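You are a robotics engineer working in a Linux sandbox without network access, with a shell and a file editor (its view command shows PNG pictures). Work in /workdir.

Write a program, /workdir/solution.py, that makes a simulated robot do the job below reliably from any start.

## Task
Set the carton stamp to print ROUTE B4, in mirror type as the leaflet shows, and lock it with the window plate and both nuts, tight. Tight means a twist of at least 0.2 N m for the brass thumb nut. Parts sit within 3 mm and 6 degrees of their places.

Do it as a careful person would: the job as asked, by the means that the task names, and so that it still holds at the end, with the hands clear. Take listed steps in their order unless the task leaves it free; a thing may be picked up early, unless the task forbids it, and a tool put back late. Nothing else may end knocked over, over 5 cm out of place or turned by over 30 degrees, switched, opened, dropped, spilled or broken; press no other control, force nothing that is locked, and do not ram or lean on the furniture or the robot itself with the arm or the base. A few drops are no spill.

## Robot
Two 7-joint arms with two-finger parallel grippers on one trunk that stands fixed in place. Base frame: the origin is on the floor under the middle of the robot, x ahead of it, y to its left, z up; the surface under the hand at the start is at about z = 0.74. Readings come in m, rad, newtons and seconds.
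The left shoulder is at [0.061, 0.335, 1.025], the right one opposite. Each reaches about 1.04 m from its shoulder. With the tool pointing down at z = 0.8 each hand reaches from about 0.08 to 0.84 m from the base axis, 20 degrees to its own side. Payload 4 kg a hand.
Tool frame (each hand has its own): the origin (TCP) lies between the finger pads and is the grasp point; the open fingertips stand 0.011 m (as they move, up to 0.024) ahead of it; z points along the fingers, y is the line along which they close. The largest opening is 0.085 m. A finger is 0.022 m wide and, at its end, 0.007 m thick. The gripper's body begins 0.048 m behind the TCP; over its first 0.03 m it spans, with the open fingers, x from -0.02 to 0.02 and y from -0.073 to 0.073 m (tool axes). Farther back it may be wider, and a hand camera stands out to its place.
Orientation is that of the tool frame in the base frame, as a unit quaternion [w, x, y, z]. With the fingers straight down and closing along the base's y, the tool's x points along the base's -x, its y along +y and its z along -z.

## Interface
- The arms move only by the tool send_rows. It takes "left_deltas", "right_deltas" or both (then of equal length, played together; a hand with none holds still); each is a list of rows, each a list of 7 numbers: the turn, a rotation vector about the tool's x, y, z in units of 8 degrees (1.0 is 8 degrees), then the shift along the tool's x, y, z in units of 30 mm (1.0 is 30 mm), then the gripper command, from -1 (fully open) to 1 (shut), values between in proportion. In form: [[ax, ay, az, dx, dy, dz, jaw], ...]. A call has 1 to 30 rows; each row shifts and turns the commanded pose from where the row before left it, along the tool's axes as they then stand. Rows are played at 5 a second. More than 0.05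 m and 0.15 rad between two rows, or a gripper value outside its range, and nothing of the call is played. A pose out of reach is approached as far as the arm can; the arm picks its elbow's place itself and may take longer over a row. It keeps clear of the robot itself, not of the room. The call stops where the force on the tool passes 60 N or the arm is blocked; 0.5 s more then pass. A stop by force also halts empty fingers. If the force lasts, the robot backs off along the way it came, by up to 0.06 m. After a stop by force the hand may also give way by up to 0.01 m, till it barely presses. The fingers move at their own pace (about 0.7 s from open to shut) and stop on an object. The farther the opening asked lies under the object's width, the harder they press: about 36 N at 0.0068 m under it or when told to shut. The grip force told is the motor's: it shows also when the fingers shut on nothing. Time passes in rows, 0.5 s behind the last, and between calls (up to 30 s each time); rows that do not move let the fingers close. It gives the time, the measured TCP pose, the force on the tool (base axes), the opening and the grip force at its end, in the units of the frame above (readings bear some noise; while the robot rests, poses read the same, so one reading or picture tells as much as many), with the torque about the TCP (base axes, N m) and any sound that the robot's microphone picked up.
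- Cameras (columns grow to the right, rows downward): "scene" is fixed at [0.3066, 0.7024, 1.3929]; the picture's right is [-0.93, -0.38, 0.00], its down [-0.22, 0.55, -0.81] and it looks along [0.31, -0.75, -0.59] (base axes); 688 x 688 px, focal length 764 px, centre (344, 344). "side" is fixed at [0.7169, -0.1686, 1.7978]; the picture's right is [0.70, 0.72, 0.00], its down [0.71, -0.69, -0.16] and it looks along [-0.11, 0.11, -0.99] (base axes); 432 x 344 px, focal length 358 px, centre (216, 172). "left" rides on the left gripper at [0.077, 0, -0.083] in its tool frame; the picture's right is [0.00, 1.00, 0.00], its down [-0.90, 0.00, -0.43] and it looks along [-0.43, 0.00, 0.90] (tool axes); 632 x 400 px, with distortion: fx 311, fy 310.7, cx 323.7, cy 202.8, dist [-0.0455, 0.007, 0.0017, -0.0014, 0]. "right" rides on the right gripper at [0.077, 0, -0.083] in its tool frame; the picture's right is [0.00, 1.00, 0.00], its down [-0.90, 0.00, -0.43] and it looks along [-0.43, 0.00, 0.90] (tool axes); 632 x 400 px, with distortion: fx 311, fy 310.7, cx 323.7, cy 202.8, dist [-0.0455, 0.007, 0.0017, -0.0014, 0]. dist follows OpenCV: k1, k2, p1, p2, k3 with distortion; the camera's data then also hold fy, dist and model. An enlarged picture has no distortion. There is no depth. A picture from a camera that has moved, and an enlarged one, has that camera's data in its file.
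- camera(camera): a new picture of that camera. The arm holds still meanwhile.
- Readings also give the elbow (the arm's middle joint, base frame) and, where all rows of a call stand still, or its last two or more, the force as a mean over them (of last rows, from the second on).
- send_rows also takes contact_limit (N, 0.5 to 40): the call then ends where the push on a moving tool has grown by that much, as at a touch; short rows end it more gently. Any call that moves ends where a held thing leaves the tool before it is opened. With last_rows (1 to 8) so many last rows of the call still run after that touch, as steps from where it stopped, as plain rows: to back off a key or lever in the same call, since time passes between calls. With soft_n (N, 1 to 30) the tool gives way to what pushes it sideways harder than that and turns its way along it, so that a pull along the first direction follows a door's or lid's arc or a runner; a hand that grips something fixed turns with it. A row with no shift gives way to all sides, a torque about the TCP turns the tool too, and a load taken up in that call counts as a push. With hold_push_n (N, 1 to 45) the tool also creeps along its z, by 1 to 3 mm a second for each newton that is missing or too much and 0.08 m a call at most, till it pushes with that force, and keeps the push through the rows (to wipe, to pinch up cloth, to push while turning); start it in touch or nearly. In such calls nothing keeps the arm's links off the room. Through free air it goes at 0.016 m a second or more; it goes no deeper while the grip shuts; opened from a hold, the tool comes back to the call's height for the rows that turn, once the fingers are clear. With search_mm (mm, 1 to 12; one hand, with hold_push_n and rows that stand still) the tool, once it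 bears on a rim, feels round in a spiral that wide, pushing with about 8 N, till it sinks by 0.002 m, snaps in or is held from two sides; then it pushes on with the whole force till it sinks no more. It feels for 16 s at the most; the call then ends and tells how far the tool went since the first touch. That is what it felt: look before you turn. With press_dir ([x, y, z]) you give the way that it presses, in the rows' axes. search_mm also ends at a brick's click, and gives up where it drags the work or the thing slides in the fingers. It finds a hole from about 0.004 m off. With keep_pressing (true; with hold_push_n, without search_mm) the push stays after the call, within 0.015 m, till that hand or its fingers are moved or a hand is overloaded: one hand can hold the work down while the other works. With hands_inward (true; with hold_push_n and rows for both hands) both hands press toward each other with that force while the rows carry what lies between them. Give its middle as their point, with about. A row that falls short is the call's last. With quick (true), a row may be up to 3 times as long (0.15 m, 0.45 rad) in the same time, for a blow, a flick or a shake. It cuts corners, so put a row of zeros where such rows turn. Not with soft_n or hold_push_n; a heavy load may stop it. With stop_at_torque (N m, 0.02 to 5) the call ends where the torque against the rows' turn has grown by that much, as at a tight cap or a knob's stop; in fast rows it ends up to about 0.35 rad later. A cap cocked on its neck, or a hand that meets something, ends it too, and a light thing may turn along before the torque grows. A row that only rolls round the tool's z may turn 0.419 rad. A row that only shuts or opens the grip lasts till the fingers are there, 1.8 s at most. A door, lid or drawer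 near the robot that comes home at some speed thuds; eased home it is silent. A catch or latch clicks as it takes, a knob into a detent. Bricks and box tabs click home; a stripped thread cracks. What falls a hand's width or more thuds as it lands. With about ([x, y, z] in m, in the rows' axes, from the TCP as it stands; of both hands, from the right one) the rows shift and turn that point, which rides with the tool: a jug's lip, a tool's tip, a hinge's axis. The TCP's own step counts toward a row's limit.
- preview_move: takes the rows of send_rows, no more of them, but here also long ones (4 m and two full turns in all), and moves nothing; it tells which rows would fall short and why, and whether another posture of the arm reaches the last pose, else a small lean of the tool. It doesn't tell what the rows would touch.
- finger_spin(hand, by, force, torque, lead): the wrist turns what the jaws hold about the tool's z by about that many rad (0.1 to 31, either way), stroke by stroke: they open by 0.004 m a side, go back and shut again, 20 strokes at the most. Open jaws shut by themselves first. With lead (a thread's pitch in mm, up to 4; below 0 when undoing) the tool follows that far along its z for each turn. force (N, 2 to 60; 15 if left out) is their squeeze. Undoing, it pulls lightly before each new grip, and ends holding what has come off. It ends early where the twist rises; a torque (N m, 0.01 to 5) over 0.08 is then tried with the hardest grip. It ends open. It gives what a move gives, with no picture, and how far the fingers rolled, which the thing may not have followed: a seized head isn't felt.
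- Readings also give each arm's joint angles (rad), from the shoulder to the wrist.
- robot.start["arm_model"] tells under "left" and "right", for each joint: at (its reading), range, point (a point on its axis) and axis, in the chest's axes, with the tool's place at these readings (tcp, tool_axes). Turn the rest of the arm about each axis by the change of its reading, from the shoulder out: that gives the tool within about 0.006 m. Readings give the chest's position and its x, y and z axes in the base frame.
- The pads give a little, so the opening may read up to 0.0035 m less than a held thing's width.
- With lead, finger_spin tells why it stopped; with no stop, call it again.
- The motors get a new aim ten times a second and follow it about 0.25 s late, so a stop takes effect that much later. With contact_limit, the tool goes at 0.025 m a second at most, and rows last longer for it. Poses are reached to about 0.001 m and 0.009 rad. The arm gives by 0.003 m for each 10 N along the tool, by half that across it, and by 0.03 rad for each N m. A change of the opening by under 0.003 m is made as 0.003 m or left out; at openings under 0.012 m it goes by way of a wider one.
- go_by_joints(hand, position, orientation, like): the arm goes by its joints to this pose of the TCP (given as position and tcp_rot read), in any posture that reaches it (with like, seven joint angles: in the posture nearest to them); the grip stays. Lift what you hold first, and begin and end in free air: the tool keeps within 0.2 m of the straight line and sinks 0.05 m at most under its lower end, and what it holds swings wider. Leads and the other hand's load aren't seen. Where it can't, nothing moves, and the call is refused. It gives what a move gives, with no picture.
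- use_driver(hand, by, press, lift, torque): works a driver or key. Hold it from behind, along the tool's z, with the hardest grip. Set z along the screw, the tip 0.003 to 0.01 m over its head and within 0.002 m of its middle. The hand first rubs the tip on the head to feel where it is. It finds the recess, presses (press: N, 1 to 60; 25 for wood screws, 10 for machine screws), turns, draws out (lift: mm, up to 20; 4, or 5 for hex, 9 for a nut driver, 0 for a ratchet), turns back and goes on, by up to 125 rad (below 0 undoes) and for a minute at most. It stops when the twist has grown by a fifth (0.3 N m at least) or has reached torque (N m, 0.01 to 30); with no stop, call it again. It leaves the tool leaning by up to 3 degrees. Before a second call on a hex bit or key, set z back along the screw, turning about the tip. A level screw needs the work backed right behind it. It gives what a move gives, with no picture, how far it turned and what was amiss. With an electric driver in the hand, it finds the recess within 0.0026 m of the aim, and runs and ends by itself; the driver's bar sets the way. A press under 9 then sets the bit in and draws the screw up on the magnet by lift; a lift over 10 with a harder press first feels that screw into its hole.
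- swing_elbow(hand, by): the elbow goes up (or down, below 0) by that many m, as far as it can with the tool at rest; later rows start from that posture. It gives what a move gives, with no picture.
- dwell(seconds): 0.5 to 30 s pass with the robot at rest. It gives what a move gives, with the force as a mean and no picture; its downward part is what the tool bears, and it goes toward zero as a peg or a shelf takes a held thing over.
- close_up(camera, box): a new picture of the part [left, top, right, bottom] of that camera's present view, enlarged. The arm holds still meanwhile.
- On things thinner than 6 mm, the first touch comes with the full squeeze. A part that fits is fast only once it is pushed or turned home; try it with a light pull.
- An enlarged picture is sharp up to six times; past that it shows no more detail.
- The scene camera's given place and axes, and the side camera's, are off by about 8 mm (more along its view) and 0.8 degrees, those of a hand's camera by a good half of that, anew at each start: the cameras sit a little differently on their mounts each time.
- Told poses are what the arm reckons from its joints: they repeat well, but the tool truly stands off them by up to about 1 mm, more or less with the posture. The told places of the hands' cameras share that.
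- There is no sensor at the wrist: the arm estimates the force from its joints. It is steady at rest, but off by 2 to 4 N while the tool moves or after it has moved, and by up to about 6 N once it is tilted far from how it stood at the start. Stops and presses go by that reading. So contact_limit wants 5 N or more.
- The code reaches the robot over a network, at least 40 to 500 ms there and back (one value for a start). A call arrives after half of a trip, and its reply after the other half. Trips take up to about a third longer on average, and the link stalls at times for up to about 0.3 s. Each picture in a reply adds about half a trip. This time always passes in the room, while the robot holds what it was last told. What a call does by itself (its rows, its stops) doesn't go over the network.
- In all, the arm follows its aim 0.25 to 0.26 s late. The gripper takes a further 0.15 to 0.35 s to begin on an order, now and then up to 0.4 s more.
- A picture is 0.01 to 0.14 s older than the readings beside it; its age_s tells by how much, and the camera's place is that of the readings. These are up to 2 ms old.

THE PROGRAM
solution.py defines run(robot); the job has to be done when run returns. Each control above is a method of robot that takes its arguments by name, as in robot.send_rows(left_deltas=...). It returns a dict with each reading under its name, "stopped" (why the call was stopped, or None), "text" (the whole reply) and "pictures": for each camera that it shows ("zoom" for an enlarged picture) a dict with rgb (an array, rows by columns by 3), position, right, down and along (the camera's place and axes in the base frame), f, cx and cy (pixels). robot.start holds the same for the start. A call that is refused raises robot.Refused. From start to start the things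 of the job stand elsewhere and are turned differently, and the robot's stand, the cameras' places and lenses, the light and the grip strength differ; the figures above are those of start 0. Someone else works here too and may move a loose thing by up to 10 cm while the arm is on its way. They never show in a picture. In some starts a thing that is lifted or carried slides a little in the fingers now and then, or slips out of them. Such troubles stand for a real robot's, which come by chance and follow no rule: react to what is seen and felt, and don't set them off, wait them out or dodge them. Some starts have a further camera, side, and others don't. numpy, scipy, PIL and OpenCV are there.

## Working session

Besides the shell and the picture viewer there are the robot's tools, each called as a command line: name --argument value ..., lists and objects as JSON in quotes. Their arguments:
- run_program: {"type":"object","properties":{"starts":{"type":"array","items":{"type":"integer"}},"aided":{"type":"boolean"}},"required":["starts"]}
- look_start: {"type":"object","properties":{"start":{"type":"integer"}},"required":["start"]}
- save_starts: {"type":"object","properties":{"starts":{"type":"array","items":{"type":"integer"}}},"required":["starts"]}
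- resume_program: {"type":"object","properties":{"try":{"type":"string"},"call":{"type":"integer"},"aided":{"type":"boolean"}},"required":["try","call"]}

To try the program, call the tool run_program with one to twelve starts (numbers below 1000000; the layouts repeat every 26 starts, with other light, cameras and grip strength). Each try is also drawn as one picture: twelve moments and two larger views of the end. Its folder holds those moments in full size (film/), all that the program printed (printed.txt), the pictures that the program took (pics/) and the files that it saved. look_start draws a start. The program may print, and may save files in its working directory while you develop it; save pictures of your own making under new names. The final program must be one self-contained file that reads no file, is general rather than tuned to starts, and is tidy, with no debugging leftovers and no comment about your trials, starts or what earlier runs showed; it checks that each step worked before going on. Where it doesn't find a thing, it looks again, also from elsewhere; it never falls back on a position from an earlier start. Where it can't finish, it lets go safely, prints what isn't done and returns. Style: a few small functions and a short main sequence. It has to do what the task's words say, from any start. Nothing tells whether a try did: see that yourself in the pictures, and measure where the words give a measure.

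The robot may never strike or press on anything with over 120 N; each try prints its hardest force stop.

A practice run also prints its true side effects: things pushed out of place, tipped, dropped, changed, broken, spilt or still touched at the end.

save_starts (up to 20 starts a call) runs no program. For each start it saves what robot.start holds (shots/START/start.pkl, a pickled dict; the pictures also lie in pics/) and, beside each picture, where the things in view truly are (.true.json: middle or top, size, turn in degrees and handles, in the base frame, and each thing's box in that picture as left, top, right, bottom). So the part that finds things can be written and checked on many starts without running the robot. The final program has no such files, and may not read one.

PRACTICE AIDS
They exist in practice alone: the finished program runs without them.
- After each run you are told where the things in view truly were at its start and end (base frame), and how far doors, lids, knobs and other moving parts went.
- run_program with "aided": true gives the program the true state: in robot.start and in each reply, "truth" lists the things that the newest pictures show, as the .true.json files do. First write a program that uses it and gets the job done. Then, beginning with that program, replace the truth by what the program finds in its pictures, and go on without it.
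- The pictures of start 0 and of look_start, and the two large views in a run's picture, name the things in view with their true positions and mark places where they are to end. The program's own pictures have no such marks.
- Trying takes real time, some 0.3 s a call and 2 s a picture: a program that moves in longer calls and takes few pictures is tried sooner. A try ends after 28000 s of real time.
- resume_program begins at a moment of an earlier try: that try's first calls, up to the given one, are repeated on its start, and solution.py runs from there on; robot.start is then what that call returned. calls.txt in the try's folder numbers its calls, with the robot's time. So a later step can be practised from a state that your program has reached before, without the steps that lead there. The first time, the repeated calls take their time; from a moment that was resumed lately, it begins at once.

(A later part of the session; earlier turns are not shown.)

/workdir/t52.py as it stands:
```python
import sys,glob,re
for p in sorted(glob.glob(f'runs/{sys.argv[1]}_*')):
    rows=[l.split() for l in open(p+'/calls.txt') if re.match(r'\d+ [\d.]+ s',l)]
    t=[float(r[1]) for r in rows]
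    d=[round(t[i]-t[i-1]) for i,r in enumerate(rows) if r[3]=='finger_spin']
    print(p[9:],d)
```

run_program --starts '[8017,110,46,4013,2025,111]'

```text
start 8017: the program ran to its end; ended at 1421 s after 415 calls; force stops 0; side effects: none; picture: runs/052_start8017/film.png
truly, at the start (base frame, m): letter r block middle [0.798, 0.211, 0.758], turned -103.0 degrees; letter o block middle [0.591, -0.362, 0.758], turned -168.0 degrees; letter u block middle [0.7, -0.292, 0.758], turned -169.0 degrees; letter t block middle [0.59, 0.202, 0.758], turned 102.0 degrees; letter e block middle [0.492, -0.247, 0.758], turned -91.0 degrees; letter b block middle [0.564, -0.204, 0.758], turned -8.0 degrees; figure four block middle [0.605, -0.155, 0.758], turned 176.0 degrees; window plate middle [0.795, -0.076, 0.757], turned -88.0 degrees; brass thumb nut middle [0.519, 0.006, 0.746], turned 95.0 degrees; brass thumb nut middle [0.492, 0.056, 0.746], turned 71.0 degrees; figure seven block middle [0.635, -0.34, 0.758], turned -95.0 degrees; figure two block middle [0.675, 0.12, 0.758], turned -96.0 degrees; carton stamp middle [0.665, -0.08, 0.795], turned -90.0 degrees; letter a block middle [0.755, 0.12, 0.758], turned -88.0 degrees
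truly, at the end (base frame, m): letter r block middle [0.664, -0.143, 0.832], turned -91.0 degrees; letter o block middle [0.664, -0.122, 0.832], turned -90.0 degrees; letter u block middle [0.665, -0.102, 0.832], turned -90.0 degrees; letter t block middle [0.665, -0.08, 0.832], turned -90.0 degrees; letter e block middle [0.665, -0.06, 0.832], turned -90.0 degrees; letter b block middle [0.665, -0.038, 0.832], turned -90.0 degrees; figure four block middle [0.665, -0.017, 0.832], turned -90.0 degrees; window plate middle [0.664, -0.081, 0.829], turned -90.0 degrees; brass thumb nut middle [0.665, -0.192, 0.838], turned 119.0 degrees; brass thumb nut middle [0.666, 0.032, 0.838], turned 34.0 degrees; black thumb nut middle [0.575, 0.432, 0.746], turned 90.0 degrees; black thumb nut middle [0.575, 0.49, 0.746], turned 90.0 degrees; figure seven block middle [0.635, -0.34, 0.758], turned -95.0 degrees; black thumb nut middle [0.633, 0.432, 0.746], turned 90.0 degrees; black thumb nut middle [0.633, 0.49, 0.746], turned 90.0 degrees; arch beam middle [0.697, 0.403, 0.748], turned -90.0 degrees
The stamp is set to ROUTE B4 and locked.

start 110: the program ran to its end; ended at 1195 s after 365 calls; force stops 0; side effects: none; picture: runs/052_start110/film.png
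truly, at the start (base frame, m): letter r block middle [0.581, 0.221, 0.758], turned 132.0 degrees; letter o block middle [0.607, -0.28, 0.758], turned -7.0 degrees; letter u block middle [0.793, -0.282, 0.758], turned 14.0 degrees; letter t block middle [0.686, 0.179, 0.758], turned 10.0 degrees; letter e block middle [0.503, -0.126, 0.758], turned -103.0 degrees; letter b block middle [0.597, 0.137, 0.758], turned -25.0 degrees; figure four block middle [0.556, -0.128, 0.758], turned -155.0 degrees; window plate middle [0.795, -0.08, 0.757], turned -90.0 degrees; brass thumb nut middle [0.413, 0.0, 0.746], turned 167.0 degrees; brass thumb nut middle [0.554, 0.067, 0.746], turned 126.0 degrees; figure two block middle [0.675, 0.12, 0.758], turned -96.0 degrees; carton stamp middle [0.665, -0.08, 0.795], turned -90.0 degrees; figure seven block middle [0.635, -0.34, 0.758], turned -95.0 degrees
truly, at the end (base frame, m): letter r block middle [0.665, -0.143, 0.832], turned -90.0 degrees; letter o block middle [0.665, -0.122, 0.832], turned -90.0 degrees; letter u block middle [0.665, -0.101, 0.832], turned -90.0 degrees; letter t block middle [0.665, -0.08, 0.832], turned -90.0 degrees; letter e block middle [0.665, -0.059, 0.832], turned -90.0 degrees; letter b block middle [0.665, -0.038, 0.832], turned -90.0 degrees; figure four block middle [0.665, -0.017, 0.832], turned -90.0 degrees; window plate middle [0.665, -0.08, 0.829], turned -90.0 degrees; brass thumb nut middle [0.665, 0.032, 0.838], turned 131.0 degrees; brass thumb nut middle [0.665, -0.192, 0.838], turned 149.0 degrees; black thumb nut middle [0.575, 0.432, 0.746], turned 90.0 degrees; black thumb nut middle [0.575, 0.49, 0.746], turned 90.0 degrees; figure seven block middle [0.635, -0.34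, 0.758], turned -95.0 degrees; black thumb nut middle [0.633, 0.432, 0.746], turned 90.0 degrees; black thumb nut middle [0.633, 0.49, 0.746], turned 90.0 degrees; arch beam middle [0.697, 0.403, 0.748], turned -90.0 degrees
The stamp is set to ROUTE B4 and locked.

start 46: the program ran to its end; ended at 1408 s after 426 calls; force stops 0; side effects: none; picture: runs/052_start46/film.png
truly, at the start (base frame, m): letter r block middle [0.729, 0.376, 0.758], turned -62.0 degrees; letter o block middle [0.524, 0.021, 0.758], turned 176.0 degrees; letter u block middle [0.743, -0.151, 0.758], turned 171.0 degrees; letter t block middle [0.734, 0.266, 0.758], turned 122.0 degrees; letter e block middle [0.635, -0.271, 0.758], turned 107.0 degrees; letter b block middle [0.678, 0.442, 0.758], turned 137.0 degrees; figure four block middle [0.712, -0.085, 0.758], turned -83.0 degrees; window plate middle [0.798, 0.12, 0.757], turned -89.0 degrees; brass thumb nut middle [0.54, 0.106, 0.746], turned -23.0 degrees; brass thumb nut middle [0.571, 0.266, 0.746], turned -160.0 degrees; figure seven block middle [0.635, -0.14, 0.758], turned -95.0 degrees; carton stamp middle [0.665, 0.12, 0.795], turned -90.0 degrees; figure two block middle [0.675, 0.32, 0.758], turned -96.0 degrees
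truly, at the end (base frame, m): letter r block middle [0.664, 0.056, 0.832], turned -90.0 degrees; letter o block middle [0.665, 0.077, 0.832], turned -90.0 degrees; letter u block middle [0.664, 0.099, 0.832], turned -90.0 degrees; letter t block middle [0.665, 0.119, 0.832], turned -90.0 degrees; letter e block middle [0.664, 0.14, 0.832], turned -90.0 degrees; letter b block middle [0.665, 0.162, 0.832], turned -90.0 degrees; figure four block middle [0.665, 0.182, 0.832], turned -90.0 degrees; window plate middle [0.664, 0.12, 0.829], turned -90.0 degrees; brass thumb nut middle [0.664, 0.008, 0.838], turned -28.0 degrees; brass thumb nut middle [0.665, 0.232, 0.838], turned 171.0 degrees; figure two block middle [0.675, 0.32, 0.758], turned -96.0 degrees; black thumb nut middle [0.575, 0.632, 0.746], turned 90.0 degrees; black thumb nut middle [0.633, 0.632, 0.746], turned 90.0 degrees; figure seven block middle [0.635, -0.14, 0.758], turned -95.0 degrees; carton stamp middle [0.665, 0.12, 0.795], turned -90.0 degrees; letter a block middle [0.755, 0.32, 0.758], turned -88.0 degrees
The stamp is set to ROUTE B4 and locked.

start 4013: the program ran to its end; ended at 1461 s after 408 calls; force stops 0; side effects: none; picture: runs/052_start4013/film.png
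truly, at the start (base frame, m): letter r block middle [0.798, 0.211, 0.758], turned -103.0 degrees; letter o block middle [0.591, -0.362, 0.758], turned -168.0 degrees; letter u block middle [0.7, -0.292, 0.758], turned -169.0 degrees; letter t block middle [0.59, 0.202, 0.758], turned 102.0 degrees; letter e block middle [0.492, -0.247, 0.758], turned -91.0 degrees; letter b block middle [0.564, -0.204, 0.758], turned -8.0 degrees; figure four block middle [0.605, -0.155, 0.758], turned 176.0 degrees; window plate middle [0.795, -0.076, 0.757], turned -88.0 degrees; brass thumb nut middle [0.519, 0.006, 0.746], turned 95.0 degrees; brass thumb nut middle [0.492, 0.056, 0.746], turned 71.0 degrees; figure seven block middle [0.635, -0.34, 0.758], turned -95.0 degrees; carton stamp middle [0.665, -0.08, 0.795], turned -90.0 degrees; figure two block middle [0.675, 0.12, 0.758], turned -96.0 degrees
truly, at the end (base frame, m): letter r block middle [0.664, -0.143, 0.832], turned -90.0 degrees; letter o block middle [0.665, -0.122, 0.832], turned -90.0 degrees; letter u block middle [0.665, -0.101, 0.832], turned -91.0 degrees; letter t block middle [0.665, -0.08, 0.832], turned -91.0 degrees; letter e block middle [0.665, -0.059, 0.832], turned -91.0 degrees; letter b block middle [0.665, -0.038, 0.832], turned -90.0 degrees; figure four block middle [0.665, -0.017, 0.832], turned -91.0 degrees; window plate middle [0.665, -0.079, 0.829], turned -90.0 degrees; brass thumb nut middle [0.665, -0.192, 0.838], turned 115.0 degrees; brass thumb nut middle [0.666, 0.032, 0.838], turned 70.0 degrees; black thumb nut middle [0.575, 0.432, 0.746], turned 90.0 degrees; black thumb nut middle [0.575, 0.49, 0.746], turned 90.0 degrees; figure seven block middle [0.635, -0.34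, 0.758], turned -95.0 degrees; black thumb nut middle [0.633, 0.432, 0.746], turned 90.0 degrees; black thumb nut middle [0.633, 0.49, 0.746], turned 90.0 degrees; arch beam middle [0.697, 0.403, 0.748], turned -90.0 degrees
The stamp is set to ROUTE B4 and locked.

start 2025: the program ran to its end; ended at 1464 s after 395 calls; force stops 0; side effects: none; picture: runs/052_start2025/film.png
truly, at the start (base frame, m): letter r block middle [0.603, 0.331, 0.758], turned -126.0 degrees; letter o block middle [0.431, -0.09, 0.758], turned -77.0 degrees; letter u block middle [0.544, -0.003, 0.758], turned -67.0 degrees; letter t block middle [0.734, -0.1, 0.758], turned -55.0 degrees; letter e block middle [0.583, -0.103, 0.758], turned 35.0 degrees; letter b block middle [0.576, 0.157, 0.758], turned 179.0 degrees; figure four block middle [0.75, -0.227, 0.758], turned -119.0 degrees; window plate middle [0.795, -0.03, 0.757], turned -90.0 degrees; brass thumb nut middle [0.577, 0.098, 0.746], turned 111.0 degrees; brass thumb nut middle [0.469, 0.002, 0.746], turned 79.0 degrees; figure two block middle [0.675, 0.17, 0.758], turned -96.0 degrees; carton stamp middle [0.665, -0.03, 0.795], turned -90.0 degrees; letter a block middle [0.755, 0.17, 0.758], turned -88.0 degrees
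truly, at the end (base frame, m): letter r block middle [0.664, -0.093, 0.832], turned -91.0 degrees; letter o block middle [0.665, -0.072, 0.832], turned -90.0 degrees; letter u block middle [0.665, -0.051, 0.832], turned -90.0 degrees; letter t block middle [0.665, -0.03, 0.832], turned -90.0 degrees; letter e block middle [0.665, -0.01, 0.832], turned -90.0 degrees; letter b block middle [0.665, 0.012, 0.832], turned -90.0 degrees; figure four block middle [0.665, 0.033, 0.832], turned -90.0 degrees; window plate middle [0.664, -0.031, 0.829], turned -90.0 degrees; brass thumb nut middle [0.665, 0.082, 0.838], turned 45.0 degrees; brass thumb nut middle [0.665, -0.142, 0.838], turned 105.0 degrees; black thumb nut middle [0.575, 0.482, 0.746], turned 90.0 degrees; black thumb nut middle [0.575, 0.54, 0.746], turned 90.0 degrees; figure seven block middle [0.635, -0.29, 0.758], turned -95.0 degrees; black thumb nut middle [0.633, 0.482, 0.746], turned 90.0 degrees; black thumb nut middle [0.633, 0.54, 0.746], turned 90.0 degrees; arch beam middle [0.697, 0.453, 0.748], turned -90.0 degrees
The stamp is set to ROUTE B4 and locked.

start 111: the program ran to its end; ended at 1517 s after 476 calls; force stops 0; side effects: none; picture: runs/052_start111/film.png
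truly, at the start (base frame, m): letter r block middle [0.561, 0.288, 0.758], turned 158.0 degrees; letter o block middle [0.743, -0.333, 0.758], turned -68.0 degrees; letter u block middle [0.571, -0.226, 0.758], turned 71.0 degrees; letter t block middle [0.744, 0.247, 0.758], turned 99.0 degrees; letter e block middle [0.566, -0.079, 0.758], turned -120.0 degrees; letter b block middle [0.55, 0.064, 0.758], turned 104.0 degrees; figure four block middle [0.749, -0.243, 0.758], turned 130.0 degrees; window plate middle [0.845, -0.03, 0.757], turned -90.0 degrees; brass thumb nut middle [0.607, 0.068, 0.746], turned -97.0 degrees; brass thumb nut middle [0.548, 0.122, 0.746], turned -36.0 degrees; figure seven block middle [0.685, -0.29, 0.758], turned -95.0 degrees; carton stamp middle [0.715, -0.03, 0.795], turned -90.0 degrees
truly, at the end (base frame, m): letter r block middle [0.714, -0.094, 0.832], turned -91.0 degrees; letter o block middle [0.714, -0.072, 0.832], turned -90.0 degrees; letter u block middle [0.715, -0.052, 0.832], turned -90.0 degrees; letter t block middle [0.715, -0.031, 0.832], turned -90.0 degrees; letter e block middle [0.715, -0.009, 0.832], turned -90.0 degrees; letter b block middle [0.715, 0.012, 0.832], turned -90.0 degrees; figure four block middle [0.715, 0.032, 0.832], turned -90.0 degrees; window plate middle [0.715, -0.031, 0.829], turned -91.0 degrees; brass thumb nut middle [0.715, -0.142, 0.838], turned -79.0 degrees; brass thumb nut middle [0.716, 0.082, 0.838], turned -69.0 degrees; black thumb nut middle [0.625, 0.482, 0.746], turned 90.0 degrees; black thumb nut middle [0.625, 0.54, 0.746], turned 90.0 degrees; figure seven block middle [0.685, -0.29, 0.758], turned -95.0 degrees; black thumb nut middle [0.683, 0.482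, 0.746], turned 90.0 degrees; black thumb nut middle [0.683, 0.54, 0.746], turned 90.0 degrees; arch beam middle [0.747, 0.453, 0.748], turned -90.0 degrees
The stamp is set to ROUTE B4 and locked.
```

```bash
cd /workdir; for d in runs/052_*; do echo "== $d"; grep -E " spin 7 0\.(35|2) " $d/dev.txt | sed 's/the twist at the wrist rose to the torque asked for/TWIST/' | cut -c1-110; grep -ciE "left the tool|lost" $d/dev.txt; done; cp tmp/final_e.py solution.py; md5sum solution.py; python -m pyflakes solution.py 2>&1 | head
```

```text
== runs/052_start110
#328 t1041 spin 7 0.35 6.999  0.0389 60.3
#334 t1066 spin 7 0.35 0.768 TWIST 0.0396 60.7
#340 t1093 spin 7 0.35 1.065 TWIST 0.0389 61
#346 t1120 spin 7 0.35 0.785 TWIST 0.04 60.3
#352 t1169 spin 7 0.35 4.346 TWIST 0.0374 60.5
0
== runs/052_start111
#420 t1360 spin 7 0.35 2.094 TWIST 0.0392 59.3
#428 t1393 spin 7 0.35 1.065 TWIST 0.0392 60.1
#436 t1422 spin 7 0.35 0.017 TWIST 0.0367 60.8
#444 t1450 spin 7 0.35 0.035 TWIST 0.0385 60.5
2
== runs/052_start2025
#340 t1165 spin 7 0.35 2.618 TWIST 0.0384 59.5
#348 t1200 spin 7 0.35 1.065 TWIST 0.0384 60.4
#356 t1266 spin 7 0.35 6.999  0.0388 59.5
#362 t1336 spin 7 0.35 6.999  0.0391 59.5
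#368 t1361 spin 7 0.2 0.384 TWIST 0.0394 60.3
#376 t1419 spin 7 0.35 5.009 TWIST 0.0377 60.8
0
== runs/052_start4013
#353 t1194 spin 7 0.35 6.999  0.0387 59.9
#359 t1222 spin 7 0.35 0.96 TWIST 0.0384 60.7
#367 t1256 spin 7 0.35 0.716 TWIST 0.0371 60.2
#375 t1323 spin 7 0.35 6.999  0.0387 61
#381 t1365 spin 7 0.35 3.875 TWIST 0.0384 60.1
#389 t1416 spin 7 0.35 4.904 TWIST 0.0376 59.3
0
== runs/052_start46
#368 t1135 spin 7 0.35 4.747 TWIST 0.0395 60
#376 t1166 spin 7 0.35 0.716 TWIST 0.0377 59.8
#384 t1242 spin 7 0.35 6.999  0.0387 60.1
#390 t1291 spin 7 0.35 6.999  0.0393 60.4
#396 t1316 spin 7 0.2 0.681 TWIST 0.0385 61
#404 t1365 spin 7 0.35 4.032 TWIST 0.0387 60.8
0
== runs/052_start8017
#353 t1023 spin 7 0.35 6.999  0.0372 59.6
#359 t1076 spin 7 0.35 6.999  0.0393 59.2
#365 t1100 spin 7 0.2 0.681 TWIST 0.0384 60.7
#371 t1142 spin 7 0.35 3.491 TWIST 0.0376 60.9
#378 t1196 spin 7 0.35 6.999  0.0393 60.5
#384 t1266 spin 7 0.35 6.999  0.0384 58.6
#390 t1291 spin 7 0.2 0.681 TWIST 0.0384 60.6
#396 t1355 spin 7 0.35 6.999  0.0384 59.7
#402 t1396 spin 7 0.35 4.887 TWIST 0.0376 60.4
0
053cd312a5c8f4c065494466e084a7f3  solution.py
python3.13: No module named pyflakes
```

run_program --starts '[9008,9009,9010,9011,9012,9013,9014,9015,9016,9017,9018,9019]'

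```text
start 9008: the program ran to its end; ended at 1196 s after 392 calls; force stops 0; side effects: none; picture: runs/053_start9008/film.png
truly, at the start (base frame, m): letter r block middle [0.624, 0.229, 0.758], turned 130.0 degrees; letter o block middle [0.72, -0.186, 0.758], turned -69.0 degrees; letter u block middle [0.539, 0.015, 0.758], turned -152.0 degrees; letter t block middle [0.927, 0.295, 0.758], turned -133.0 degrees; letter e block middle [0.558, 0.084, 0.758], turned -17.0 degrees; letter b block middle [0.636, 0.334, 0.758], turned 17.0 degrees; figure four block middle [0.59, -0.163, 0.758], turned 144.0 degrees; window plate middle [0.795, 0.02, 0.757], turned -90.0 degrees; brass thumb nut middle [0.487, 0.148, 0.746], turned 116.0 degrees; brass thumb nut middle [0.56, -0.077, 0.746], turned 18.0 degrees; figure two block middle [0.675, 0.22, 0.758], turned -96.0 degrees; figure seven block middle [0.635, -0.24, 0.758], turned -95.0 degrees; black thumb nut middle [0.575, 0.532, 0.746], turned 90.0 degrees; carton stamp middle [0.665, 0.02, 0.795], turned -90.0 degrees; letter a block middle [0.755, 0.22, 0.758], turned -88.0 degrees; arch post middle [0.77, 0.458, 0.817], turned 90.0 degrees
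truly, at the end (base frame, m): letter r block middle [0.664, -0.044, 0.832], turned -90.0 degrees; letter o block middle [0.664, -0.023, 0.832], turned -89.0 degrees; letter u block middle [0.664, -0.001, 0.832], turned -89.0 degrees; letter t block middle [0.664, 0.019, 0.832], turned -89.0 degrees; letter e block middle [0.664, 0.04, 0.832], turned -90.0 degrees; letter b block middle [0.664, 0.061, 0.832], turned -90.0 degrees; figure four block middle [0.664, 0.082, 0.832], turned -90.0 degrees; window plate middle [0.664, 0.019, 0.829], turned -90.0 degrees; brass thumb nut middle [0.664, 0.132, 0.838], turned 76.0 degrees; brass thumb nut middle [0.665, -0.092, 0.838], turned 46.0 degrees; black thumb nut middle [0.575, 0.532, 0.746], turned 90.0 degrees; black thumb nut middle [0.575, 0.59, 0.746], turned 90.0 degrees; figure seven block middle [0.635, -0.24, 0.758], turned -95.0 degrees; black thumb nut middle [0.633, 0.532, 0.746], turned 90.0 degrees; black thumb nut middle [0.633, 0.59, 0.746], turned 90.0 degrees; figure two block middle [0.675, 0.22, 0.758], turned -96.0 degrees
The stamp is set to ROUTE B4 and locked.

start 9009: the program ran to its end; ended at 2023 s after 670 calls; force stops 0; side effects: none; picture: runs/053_start9009/film.png
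truly, at the start (base frame, m): letter r block middle [0.705, 0.344, 0.758], turned -3.0 degrees; letter o block middle [0.449, -0.136, 0.758], turned 20.0 degrees; letter u block middle [0.774, -0.252, 0.758], turned -50.0 degrees; letter t block middle [0.506, 0.17, 0.758], turned 46.0 degrees; letter e block middle [0.665, -0.178, 0.758], turned -141.0 degrees; letter b block middle [0.739, 0.155, 0.758], turned -17.0 degrees; figure four block middle [0.73, -0.158, 0.758], turned -58.0 degrees; window plate middle [0.795, 0.02, 0.757], turned -90.0 degrees; brass thumb nut middle [0.62, 0.282, 0.746], turned 123.0 degrees; brass thumb nut middle [0.539, -0.054, 0.746], turned -44.0 degrees; figure seven block middle [0.635, -0.24, 0.758], turned -95.0 degrees; carton stamp middle [0.665, 0.02, 0.795], turned -90.0 degrees
truly, at the end (base frame, m): letter r block middle [0.665, -0.044, 0.832], turned -90.0 degrees; letter o block middle [0.665, -0.023, 0.832], turned -90.0 degrees; letter u block middle [0.665, -0.001, 0.832], turned -90.0 degrees; letter t block middle [0.665, 0.02, 0.832], turned -90.0 degrees; letter e block middle [0.665, 0.041, 0.832], turned -90.0 degrees; letter b block middle [0.665, 0.061, 0.832], turned -90.0 degrees; figure four block middle [0.665, 0.082, 0.832], turned -90.0 degrees; window plate middle [0.664, 0.019, 0.829], turned -90.0 degrees; brass thumb nut middle [0.665, 0.132, 0.838], turned 145.0 degrees; brass thumb nut middle [0.665, -0.092, 0.838], turned -16.0 degrees; black thumb nut middle [0.575, 0.532, 0.746], turned 90.0 degrees; figure seven block middle [0.635, -0.24, 0.758], turned -95.0 degrees; black thumb nut middle [0.575, 0.59, 0.746], turned 90.0 degrees; black thumb nut middle [0.633, 0.532, 0.746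], turned 90.0 degrees; black thumb nut middle [0.633, 0.59, 0.746], turned 90.0 degrees; figure two block middle [0.675, 0.22, 0.758], turned -96.0 degrees
The stamp is set to ROUTE B4 and locked.

start 9010: the program ran to its end; ended at 1267 s after 379 calls; force stops 0; side effects: none; picture: runs/053_start9010/film.png
truly, at the start (base frame, m): letter r block middle [0.68, 0.26, 0.758], turned 76.0 degrees; letter o block middle [0.475, -0.044, 0.758], turned 32.0 degrees; letter u block middle [0.739, 0.122, 0.758], turned 179.0 degrees; letter t block middle [0.561, -0.118, 0.758], turned -180.0 degrees; letter e block middle [0.602, -0.088, 0.758], turned -31.0 degrees; letter b block middle [0.565, 0.23, 0.758], turned 31.0 degrees; figure four block middle [0.474, -0.161, 0.758], turned 57.0 degrees; window plate middle [0.795, -0.03, 0.757], turned -90.0 degrees; brass thumb nut middle [0.56, 0.162, 0.746], turned -54.0 degrees; brass thumb nut middle [0.478, 0.049, 0.746], turned -138.0 degrees; carton stamp middle [0.665, -0.03, 0.795], turned -90.0 degrees; figure seven block middle [0.635, -0.29, 0.758], turned -95.0 degrees; figure two block middle [0.675, 0.17, 0.758], turned -96.0 degrees
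truly, at the end (base frame, m): letter r block middle [0.664, -0.093, 0.832], turned -91.0 degrees; letter o block middle [0.664, -0.072, 0.832], turned -90.0 degrees; letter u block middle [0.665, -0.051, 0.832], turned -90.0 degrees; letter t block middle [0.665, -0.03, 0.832], turned -90.0 degrees; letter e block middle [0.665, -0.009, 0.832], turned -90.0 degrees; letter b block middle [0.665, 0.012, 0.832], turned -90.0 degrees; figure four block middle [0.664, 0.033, 0.832], turned -90.0 degrees; window plate middle [0.664, -0.031, 0.829], turned -90.0 degrees; brass thumb nut middle [0.665, 0.082, 0.838], turned -88.0 degrees; brass thumb nut middle [0.665, -0.142, 0.838], turned -127.0 degrees; black thumb nut middle [0.575, 0.482, 0.746], turned 90.0 degrees; black thumb nut middle [0.575, 0.54, 0.746], turned 90.0 degrees; figure seven block middle [0.635, -0.29, 0.758], turned -95.0 degrees; black thumb nut middle [0.633, 0.482, 0.746], turned 90.0 degrees; black thumb nut middle [0.633, 0.54, 0.746], turned 90.0 degrees; arch beam middle [0.697, 0.453, 0.748], turned -90.0 degrees
The stamp is set to ROUTE B4 and locked.

start 9011: the program ran to its end; ended at 1525 s after 507 calls; force stops 0; side effects: none; picture: runs/053_start9011/film.png
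truly, at the start (base frame, m): letter r block middle [0.734, 0.339, 0.758], turned -124.0 degrees; letter o block middle [0.678, -0.234, 0.758], turned -180.0 degrees; letter u block middle [0.609, -0.385, 0.758], turned -40.0 degrees; letter t block middle [0.568, -0.043, 0.758], turned -150.0 degrees; letter e block middle [0.579, -0.137, 0.758], turned 141.0 degrees; letter b block middle [0.494, -0.053, 0.758], turned 142.0 degrees; figure four block middle [0.747, -0.175, 0.758], turned 18.0 degrees; window plate middle [0.795, 0.02, 0.757], turned -90.0 degrees; brass thumb nut middle [0.509, -0.119, 0.746], turned -81.0 degrees; brass thumb nut middle [0.604, 0.307, 0.746], turned -55.0 degrees; figure seven block middle [0.635, -0.24, 0.758], turned -95.0 degrees; carton stamp middle [0.665, 0.02, 0.795], turned -90.0 degrees
truly, at the end (base frame, m): letter r block middle [0.664, -0.043, 0.832], turned -90.0 degrees; letter o block middle [0.665, -0.022, 0.832], turned -90.0 degrees; letter u block middle [0.665, -0.001, 0.832], turned -90.0 degrees; letter t block middle [0.665, 0.02, 0.832], turned -90.0 degrees; letter e block middle [0.665, 0.041, 0.832], turned -90.0 degrees; letter b block middle [0.665, 0.062, 0.832], turned -90.0 degrees; figure four block middle [0.664, 0.083, 0.832], turned -90.0 degrees; window plate middle [0.664, 0.02, 0.829], turned -90.0 degrees; brass thumb nut middle [0.665, -0.092, 0.838], turned -49.0 degrees; brass thumb nut middle [0.665, 0.132, 0.838], turned -74.0 degrees; black thumb nut middle [0.575, 0.532, 0.746], turned 90.0 degrees; black thumb nut middle [0.575, 0.59, 0.746], turned 90.0 degrees; figure seven block middle [0.635, -0.24, 0.758], turned -95.0 degrees; black thumb nut middle [0.633, 0.532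, 0.746], turned 90.0 degrees; black thumb nut middle [0.633, 0.59, 0.746], turned 90.0 degrees; figure two block middle [0.675, 0.22, 0.758], turned -96.0 degrees
The stamp is set to ROUTE B4 and locked.

start 9012: the program ran to its end; ended at 1108 s after 357 calls; force stops 0; side effects: none; picture: runs/053_start9012/film.png
truly, at the start (base frame, m): letter r block middle [0.622, 0.305, 0.758], turned -110.0 degrees; letter o block middle [0.53, -0.024, 0.758], turned 8.0 degrees; letter u block middle [0.481, -0.054, 0.758], turned 123.0 degrees; letter t block middle [0.764, 0.408, 0.758], turned 90.0 degrees; letter e block middle [0.74, 0.049, 0.758], turned 161.0 degrees; letter b block middle [0.602, 0.357, 0.758], turned -135.0 degrees; figure four block middle [0.524, -0.18, 0.758], turned -121.0 degrees; window plate middle [0.795, 0.07, 0.757], turned -90.0 degrees; brass thumb nut middle [0.702, 0.38, 0.746], turned -127.0 degrees; brass thumb nut middle [0.471, 0.042, 0.746], turned -171.0 degrees; carton stamp middle [0.665, 0.07, 0.795], turned -90.0 degrees; figure seven block middle [0.635, -0.19, 0.758], turned -95.0 degrees
truly, at the end (base frame, m): letter r block middle [0.664, 0.007, 0.832], turned -90.0 degrees; letter o block middle [0.665, 0.028, 0.832], turned -90.0 degrees; letter u block middle [0.665, 0.049, 0.832], turned -90.0 degrees; letter t block middle [0.665, 0.07, 0.832], turned -90.0 degrees; letter e block middle [0.664, 0.091, 0.832], turned -90.0 degrees; letter b block middle [0.664, 0.112, 0.832], turned -90.0 degrees; figure four block middle [0.665, 0.133, 0.832], turned -90.0 degrees; window plate middle [0.664, 0.069, 0.829], turned -90.0 degrees; brass thumb nut middle [0.665, 0.182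, 0.838], turned -118.0 degrees; brass thumb nut middle [0.665, -0.042, 0.838], turned 179.0 degrees; black thumb nut middle [0.575, 0.582, 0.746], turned 90.0 degrees; figure two block middle [0.675, 0.27, 0.758], turned -96.0 degrees; black thumb nut middle [0.633, 0.582, 0.746], turned 90.0 degrees; figure seven block middle [0.635, -0.19, 0.758], turned -95.0 degrees; black thumb nut middle [0.575, 0.64, 0.746], turned 90.0 degrees; arch beam middle [0.697, 0.553, 0.748], turned -90.0 degrees
The stamp is set to ROUTE B4 and locked.

start 9013: the program ran to its end; ended at 1336 s after 400 calls; force stops 0; side effects: none; picture: runs/053_start9013/film.png
truly, at the start (base frame, m): letter r block middle [0.609, 0.206, 0.758], turned -74.0 degrees; letter o block middle [0.784, 0.109, 0.758], turned -88.0 degrees; letter u block middle [0.578, 0.15, 0.758], turned 162.0 degrees; letter t block middle [0.629, 0.32, 0.758], turned 2.0 degrees; letter e block middle [0.641, 0.101, 0.758], turned 163.0 degrees; letter b block middle [0.537, 0.232, 0.758], turned 69.0 degrees; figure four block middle [0.745, -0.178, 0.758], turned -88.0 degrees; window plate middle [0.845, 0.07, 0.757], turned -90.0 degrees; brass thumb nut middle [0.617, -0.141, 0.746], turned 150.0 degrees; brass thumb nut middle [0.591, 0.051, 0.746], turned -15.0 degrees; figure seven block middle [0.685, -0.19, 0.758], turned -95.0 degrees; carton stamp middle [0.715, 0.07, 0.795], turned -90.0 degrees
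truly, at the end (base frame, m): letter r block middle [0.714, 0.007, 0.832], turned -90.0 degrees; letter o block middle [0.715, 0.028, 0.832], turned -90.0 degrees; letter u block middle [0.715, 0.049, 0.832], turned -90.0 degrees; letter t block middle [0.715, 0.07, 0.832], turned -90.0 degrees; letter e block middle [0.715, 0.091, 0.832], turned -90.0 degrees; letter b block middle [0.715, 0.112, 0.832], turned -90.0 degrees; figure four block middle [0.715, 0.133, 0.832], turned -90.0 degrees; window plate middle [0.715, 0.07, 0.829], turned -90.0 degrees; brass thumb nut middle [0.715, -0.042, 0.838], turned 157.0 degrees; brass thumb nut middle [0.715, 0.182, 0.838], turned -58.0 degrees; black thumb nut middle [0.625, 0.582, 0.746], turned 90.0 degrees; figure two block middle [0.725, 0.27, 0.758], turned -96.0 degrees; black thumb nut middle [0.625, 0.64, 0.746], turned 90.0 degrees; black thumb nut middle [0.683, 0.582, 0.746], turned 90.0 degrees; figure seven block middle [0.685, -0.19, 0.758], turned -95.0 degrees; black thumb nut middle [0.683, 0.64, 0.746], turned 90.0 degrees
The stamp is set to ROUTE B4 and locked.

start 9014: the program ran to its end; ended at 1189 s after 373 calls; force stops 0; side effects: none; picture: runs/053_start9014/film.png
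truly, at the start (base frame, m): letter r block middle [0.451, 0.255, 0.758], turned 129.0 degrees; letter o block middle [0.745, -0.321, 0.758], turned 32.0 degrees; letter u block middle [0.763, -0.217, 0.758], turned -148.0 degrees; letter t block middle [0.584, 0.367, 0.758], turned -175.0 degrees; letter e block middle [0.554, 0.035, 0.758], turned 155.0 degrees; letter b block middle [0.616, 0.318, 0.758], turned 141.0 degrees; figure four block middle [0.564, -0.082, 0.758], turned 32.0 degrees; window plate middle [0.795, 0.02, 0.757], turned -90.0 degrees; brass thumb nut middle [0.578, 0.188, 0.746], turned 54.0 degrees; brass thumb nut middle [0.742, -0.147, 0.746], turned 129.0 degrees; figure two block middle [0.675, 0.22, 0.758], turned -96.0 degrees; carton stamp middle [0.665, 0.02, 0.795], turned -90.0 degrees; letter a block middle [0.755, 0.22, 0.758], turned -88.0 degrees; figure seven block middle [0.635, -0.24, 0.758], turned -95.0 degrees; arch post middle [0.77, 0.458, 0.817], turned 90.0 degrees; black thumb nut middle [0.575, 0.532, 0.746], turned 90.0 degrees
truly, at the end (base frame, m): letter r block middle [0.664, -0.044, 0.832], turned -90.0 degrees; letter o block middle [0.665, -0.022, 0.832], turned -89.0 degrees; letter u block middle [0.665, -0.001, 0.832], turned -90.0 degrees; letter t block middle [0.665, 0.019, 0.832], turned -90.0 degrees; letter e block middle [0.665, 0.04, 0.832], turned -90.0 degrees; letter b block middle [0.665, 0.061, 0.832], turned -90.0 degrees; figure four block middle [0.665, 0.082, 0.832], turned -90.0 degrees; window plate middle [0.664, 0.019, 0.829], turned -90.0 degrees; brass thumb nut middle [0.665, 0.132, 0.838], turned 14.0 degrees; brass thumb nut middle [0.665, -0.092, 0.838], turned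 60.0 degrees; black thumb nut middle [0.575, 0.532, 0.746], turned 90.0 degrees; figure seven block middle [0.635, -0.24, 0.758], turned -95.0 degrees; black thumb nut middle [0.575, 0.59, 0.746], turned 90.0 degrees; black thumb nut middle [0.633, 0.532, 0.746], turned 90.0 degrees; black thumb nut middle [0.633, 0.59, 0.746], turned 90.0 degrees; figure two block middle [0.675, 0.22, 0.758], turned -96.0 degrees
The stamp is set to ROUTE B4 and locked.

start 9015: the program ran to its end; ended at 1418 s after 416 calls; force stops 0; side effects: none; picture: runs/053_start9015/film.png
truly, at the start (base frame, m): letter r block middle [0.664, 0.343, 0.758], turned -71.0 degrees; letter o block middle [0.491, -0.092, 0.758], turned -122.0 degrees; letter u block middle [0.741, -0.304, 0.758], turned -27.0 degrees; letter t block middle [0.573, 0.039, 0.758], turned -169.0 degrees; letter e block middle [0.754, -0.223, 0.758], turned -32.0 degrees; letter b block middle [0.816, 0.32, 0.758], turned 98.0 degrees; figure four block middle [0.523, -0.247, 0.758], turned 123.0 degrees; window plate middle [0.794, 0.025, 0.757], turned -89.0 degrees; brass thumb nut middle [0.563, -0.088, 0.746], turned 60.0 degrees; brass thumb nut middle [0.505, 0.144, 0.746], turned -88.0 degrees; figure seven block middle [0.635, -0.24, 0.758], turned -95.0 degrees; carton stamp middle [0.665, 0.02, 0.795], turned -90.0 degrees
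truly, at the end (base frame, m): letter r block middle [0.665, -0.042, 0.832], turned -91.0 degrees; letter o block middle [0.665, -0.022, 0.832], turned -90.0 degrees; letter u block middle [0.665, -0.001, 0.832], turned -90.0 degrees; letter t block middle [0.665, 0.021, 0.832], turned -90.0 degrees; letter e block middle [0.665, 0.042, 0.832], turned -91.0 degrees; letter b block middle [0.665, 0.063, 0.832], turned -90.0 degrees; figure four block middle [0.664, 0.084, 0.832], turned -90.0 degrees; window plate middle [0.665, 0.021, 0.829], turned -90.0 degrees; brass thumb nut middle [0.665, -0.091, 0.838], turned 146.0 degrees; brass thumb nut middle [0.665, 0.133, 0.838], turned -126.0 degrees; black thumb nut middle [0.575, 0.532, 0.746], turned 90.0 degrees; black thumb nut middle [0.575, 0.59, 0.746], turned 90.0 degrees; figure seven block middle [0.635, -0.24, 0.758], turned -95.0 degrees; black thumb nut middle [0.633, 0.532, 0.746], turned 90.0 degrees; black thumb nut middle [0.633, 0.59, 0.746], turned 90.0 degrees; arch beam middle [0.697, 0.503, 0.748], turned -90.0 degrees
The stamp is set to ROUTE B4 and locked.

start 9016: the program ran to its end; ended at 1361 s after 400 calls; force stops 0; side effects: none; picture: runs/053_start9016/film.png
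truly, at the start (base frame, m): letter r block middle [0.729, 0.376, 0.758], turned -62.0 degrees; letter o block middle [0.524, 0.021, 0.758], turned 176.0 degrees; letter u block middle [0.743, -0.151, 0.758], turned 171.0 degrees; letter t block middle [0.734, 0.266, 0.758], turned 122.0 degrees; letter e block middle [0.635, -0.271, 0.758], turned 107.0 degrees; letter b block middle [0.678, 0.442, 0.758], turned 137.0 degrees; figure four block middle [0.713, -0.085, 0.758], turned -83.0 degrees; window plate middle [0.798, 0.12, 0.757], turned -89.0 degrees; brass thumb nut middle [0.54, 0.106, 0.746], turned -23.0 degrees; brass thumb nut middle [0.571, 0.266, 0.746], turned -160.0 degrees; figure seven block middle [0.635, -0.14, 0.758], turned -95.0 degrees; carton stamp middle [0.665, 0.12, 0.795], turned -90.0 degrees; figure two block middle [0.675, 0.32, 0.758], turned -96.0 degrees; letter a block middle [0.755, 0.32, 0.758], turned -88.0 degrees
truly, at the end (base frame, m): letter r block middle [0.664, 0.057, 0.832], turned -90.0 degrees; letter o block middle [0.665, 0.077, 0.832], turned -90.0 degrees; letter u block middle [0.665, 0.099, 0.832], turned -90.0 degrees; letter t block middle [0.665, 0.12, 0.832], turned -90.0 degrees; letter e block middle [0.665, 0.14, 0.832], turned -90.0 degrees; letter b block middle [0.665, 0.162, 0.832], turned -89.0 degrees; figure four block middle [0.665, 0.183, 0.832], turned -90.0 degrees; window plate middle [0.665, 0.119, 0.829], turned -90.0 degrees; brass thumb nut middle [0.664, 0.008, 0.838], turned -26.0 degrees; brass thumb nut middle [0.665, 0.232, 0.838], turned 121.0 degrees; figure two block middle [0.675, 0.32, 0.758], turned -96.0 degrees; black thumb nut middle [0.575, 0.632, 0.746], turned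 90.0 degrees; black thumb nut middle [0.633, 0.632, 0.746], turned 90.0 degrees; figure seven block middle [0.635, -0.14, 0.758], turned -95.0 degrees; carton stamp middle [0.665, 0.12, 0.795], turned -90.0 degrees; letter a block middle [0.755, 0.32, 0.758], turned -88.0 degrees
The stamp is set to ROUTE B4 and locked.

start 9017: the program ran to its end; ended at 1371 s after 470 calls; force stops 0; side effects: none; picture: runs/053_start9017/film.png
truly, at the start (base frame, m): letter r block middle [0.526, 0.208, 0.758], turned 42.0 degrees; letter o block middle [0.497, 0.043, 0.758], turned 2.0 degrees; letter u block middle [0.456, -0.129, 0.758], turned 104.0 degrees; letter t block middle [0.747, -0.095, 0.758], turned 2.0 degrees; letter e block middle [0.811, -0.249, 0.758], turned -19.0 degrees; letter b block middle [0.748, 0.189, 0.758], turned 132.0 degrees; figure four block middle [0.544, -0.197, 0.758], turned -176.0 degrees; window plate middle [0.795, -0.08, 0.757], turned -90.0 degrees; brass thumb nut middle [0.428, 0.069, 0.746], turned 161.0 degrees; brass thumb nut middle [0.506, -0.148, 0.746], turned 124.0 degrees; figure seven block middle [0.635, -0.34, 0.758], turned -95.0 degrees; carton stamp middle [0.665, -0.08, 0.795], turned -90.0 degrees
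truly, at the end (base frame, m): letter r block middle [0.664, -0.143, 0.832], turned -90.0 degrees; letter o block middle [0.665, -0.121, 0.832], turned -90.0 degrees; letter u block middle [0.665, -0.1, 0.832], turned -90.0 degrees; letter t block middle [0.665, -0.079, 0.832], turned -90.0 degrees; letter e block middle [0.665, -0.058, 0.832], turned -90.0 degrees; letter b block middle [0.665, -0.038, 0.832], turned -90.0 degrees; figure four block middle [0.665, -0.016, 0.832], turned -90.0 degrees; window plate middle [0.665, -0.08, 0.829], turned -90.0 degrees; brass thumb nut middle [0.665, 0.032, 0.838], turned 122.0 degrees; brass thumb nut middle [0.665, -0.192, 0.838], turned 50.0 degrees; black thumb nut middle [0.575, 0.432, 0.746], turned 90.0 degrees; black thumb nut middle [0.575, 0.49, 0.746], turned 90.0 degrees; figure seven block middle [0.635, -0.34, 0.758], turned -95.0 degrees; black thumb nut middle [0.633, 0.432, 0.746], turned 90.0 degrees; black thumb nut middle [0.633, 0.49, 0.746], turned 90.0 degrees; arch beam middle [0.697, 0.403, 0.748], turned -90.0 degrees
The stamp is set to ROUTE B4 and locked.

start 9018: the program ran to its end; ended at 1446 s after 414 calls; force stops 0; side effects: none; picture: runs/053_start9018/film.png
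truly, at the start (base frame, m): letter r block middle [0.566, 0.066, 0.758], turned -38.0 degrees; letter o block middle [0.521, -0.173, 0.758], turned -73.0 degrees; letter u block middle [0.586, 0.008, 0.758], turned -87.0 degrees; letter t block middle [0.536, 0.225, 0.758], turned 142.0 degrees; letter e block middle [0.74, -0.112, 0.758], turned 35.0 degrees; letter b block middle [0.707, 0.321, 0.758], turned 157.0 degrees; figure four block middle [0.693, -0.184, 0.758], turned -95.0 degrees; window plate middle [0.795, 0.02, 0.757], turned -90.0 degrees; brass thumb nut middle [0.484, -0.073, 0.746], turned -173.0 degrees; brass thumb nut middle [0.582, -0.041, 0.746], turned -26.0 degrees; figure seven block middle [0.635, -0.24, 0.758], turned -95.0 degrees; carton stamp middle [0.665, 0.02, 0.795], turned -90.0 degrees; figure two block middle [0.675, 0.22, 0.758], turned -96.0 degrees
truly, at the end (base frame, m): letter r block middle [0.665, -0.044, 0.832], turned -90.0 degrees; letter o block middle [0.665, -0.022, 0.832], turned -90.0 degrees; letter u block middle [0.665, -0.001, 0.832], turned -90.0 degrees; letter t block middle [0.665, 0.019, 0.832], turned -90.0 degrees; letter e block middle [0.665, 0.041, 0.832], turned -90.0 degrees; letter b block middle [0.665, 0.062, 0.832], turned -90.0 degrees; figure four block middle [0.665, 0.083, 0.832], turned -90.0 degrees; window plate middle [0.664, 0.019, 0.829], turned -90.0 degrees; brass thumb nut middle [0.665, 0.132, 0.838], turned 149.0 degrees; brass thumb nut middle [0.665, -0.092, 0.838], turned -95.0 degrees; black thumb nut middle [0.575, 0.532, 0.746], turned 90.0 degrees; black thumb nut middle [0.575, 0.59, 0.746], turned 90.0 degrees; figure seven block middle [0.635, -0.24,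 0.758], turned -95.0 degrees; black thumb nut middle [0.633, 0.532, 0.746], turned 90.0 degrees; black thumb nut middle [0.633, 0.59, 0.746], turned 90.0 degrees; figure two block middle [0.675, 0.22, 0.758], turned -96.0 degrees
The stamp is set to ROUTE B4 and locked.

start 9019: the program ran to its end; ended at 1267 s after 390 calls; force stops 0; side effects: none; picture: runs/053_start9019/film.png
truly, at the start (base frame, m): letter r block middle [0.603, 0.331, 0.758], turned -127.0 degrees; letter o block middle [0.431, -0.09, 0.758], turned -77.0 degrees; letter u block middle [0.544, -0.003, 0.758], turned -67.0 degrees; letter t block middle [0.734, -0.101, 0.758], turned -55.0 degrees; letter e block middle [0.583, -0.103, 0.758], turned 35.0 degrees; letter b block middle [0.576, 0.157, 0.758], turned 179.0 degrees; figure four block middle [0.75, -0.227, 0.758], turned -119.0 degrees; window plate middle [0.795, -0.03, 0.757], turned -90.0 degrees; brass thumb nut middle [0.577, 0.098, 0.746], turned 111.0 degrees; brass thumb nut middle [0.469, 0.002, 0.746], turned 79.0 degrees; figure seven block middle [0.635, -0.29, 0.758], turned -95.0 degrees; carton stamp middle [0.665, -0.03, 0.795], turned -90.0 degrees
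truly, at the end (base frame, m): letter r block middle [0.664, -0.093, 0.832], turned -90.0 degrees; letter o block middle [0.665, -0.072, 0.832], turned -90.0 degrees; letter u block middle [0.665, -0.051, 0.832], turned -90.0 degrees; letter t block middle [0.665, -0.03, 0.832], turned -90.0 degrees; letter e block middle [0.664, -0.009, 0.832], turned -90.0 degrees; letter b block middle [0.665, 0.012, 0.832], turned -90.0 degrees; figure four block middle [0.665, 0.033, 0.832], turned -89.0 degrees; window plate middle [0.665, -0.031, 0.829], turned -90.0 degrees; brass thumb nut middle [0.665, 0.082, 0.838], turned 42.0 degrees; brass thumb nut middle [0.665, -0.142, 0.838], turned 79.0 degrees; black thumb nut middle [0.575, 0.482, 0.746], turned 90.0 degrees; black thumb nut middle [0.575, 0.54, 0.746], turned 90.0 degrees; figure seven block middle [0.635, -0.29, 0.758], turned -95.0 degrees; black thumb nut middle [0.633, 0.482, 0.746], turned 90.0 degrees; black thumb nut middle [0.633, 0.54, 0.746], turned 90.0 degrees; arch beam middle [0.697, 0.453, 0.748], turned -90.0 degrees
The stamp is set to ROUTE B4 and locked.
```

```bash
cd /workdir; python t52.py 053; echo; cat t53.py; echo ------; cat t54.py; echo -----; head -20 runs/053_start9009/calls.txt; ls runs/053_start9009/pics | wc -l; for d in runs/053_*; do echo "$d $(ls $d/pics/*.png | wc -l)"; done
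```

```text
start9008 [60, 51, 62, 33, 27, 68, 69, 69, 19, 18, 13, 15]
start9009 [62, 62, 57, 32, 28, 60, 64, 72, 29, 15, 16, 17]
start9010 [53, 57, 53, 28, 28, 62, 61, 70, 19, 16, 14, 14]
start9011 [59, 62, 60, 42, 27, 62, 59, 60, 18, 14, 14, 14]
start9012 [55, 60, 69, 31, 28, 60, 61, 60, 19, 16, 15, 18]
start9013 [59, 60, 61, 44, 28, 65, 67, 62, 18, 15, 16, 15]
start9014 [59, 54, 53, 33, 40, 65, 65, 63, 20, 18, 13, 14]
start9015 [12, 12, 64, 62, 59, 42, 28, 62, 62, 64, 18, 15, 14, 15]
start9016 [68, 66, 61, 32, 27, 68, 60, 70, 51, 32, 15, 16, 16]
start9017 [58, 60, 56, 29, 40, 61, 70, 67, 18, 15, 16, 14]
start9018 [63, 60, 63, 34, 40, 60, 69, 70, 16, 19, 17, 14, 17]
start9019 [52, 63, 57, 30, 28, 62, 63, 64, 30, 18, 14, 14]

import sys,glob,json,re,os
import numpy as np
for p in sorted(glob.glob(f'runs/{sys.argv[1]}_*')):
    L=[]
    for f in sorted(glob.glob(p+'/pics/*zoom*.json')):
        if 'true' in f: continue
        j=json.load(open(f)); L.append((os.path.basename(f)[:-5],np.array(j['position']),j['f']))
    high=[i for i,(n,c,f) in enumerate(L) if c[2]>1.135 and f<400]
    print(p[9:],len(L),'survey views:',[L[i][0][:3] for i in high])
------
import sys,glob,os,cv2,numpy as np
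tiles=[]
for spec in sys.argv[1:]:
    run,a,b=spec.split(':')
    fs=[f for f in sorted(glob.glob(f'runs/0??_start{run}/pics/*zoom.png')) if int(a)<=int(os.path.basename(f)[:3])<=int(b)]
    for f in fs:
        im=cv2.imread(f); s=min(240/im.shape[1],160/im.shape[0]); im=cv2.resize(im,None,fx=s,fy=s,interpolation=cv2.INTER_AREA)
        t=np.zeros((160,240,3),np.uint8); t[:im.shape[0],:im.shape[1]]=im
        cv2.putText(t,run+' '+os.path.basename(f)[:3],(3,14),0,0.5,(0,255,255),1); tiles.append(t)
while len(tiles)%7: tiles.append(np.zeros_like(tiles[0]))
cv2.imwrite('m.png',np.vstack([np.hstack(tiles[i:i+7]) for i in range(0,len(tiles),7)])); print(len(tiles))
-----
1 1.3 s swing_elbow
2 4.1 s send_rows
3 5.9 s send_rows
4 12.6 s send_rows
5 13.6 s send_rows
6 13.9 s close_up
7 18.6 s send_rows
8 18.8 s close_up
9 23.2 s send_rows
10 23.4 s close_up
11 25.6 s send_rows
12 25.8 s close_up
13 30.1 s send_rows
14 30.6 s close_up
15 32.6 s send_rows
16 32.9 s close_up
17 36.2 s send_rows
18 36.6 s close_up
19 38.7 s send_rows
20 44.9 s send_rows
268
runs/053_start9008 72
runs/053_start9009 134
runs/053_start9010 68
runs/053_start9011 97
runs/053_start9012 64
runs/053_start9013 71
runs/053_start9014 66
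runs/053_start9015 72
runs/053_start9016 66
runs/053_start9017 108
runs/053_start9018 71
runs/053_start9019 68
```

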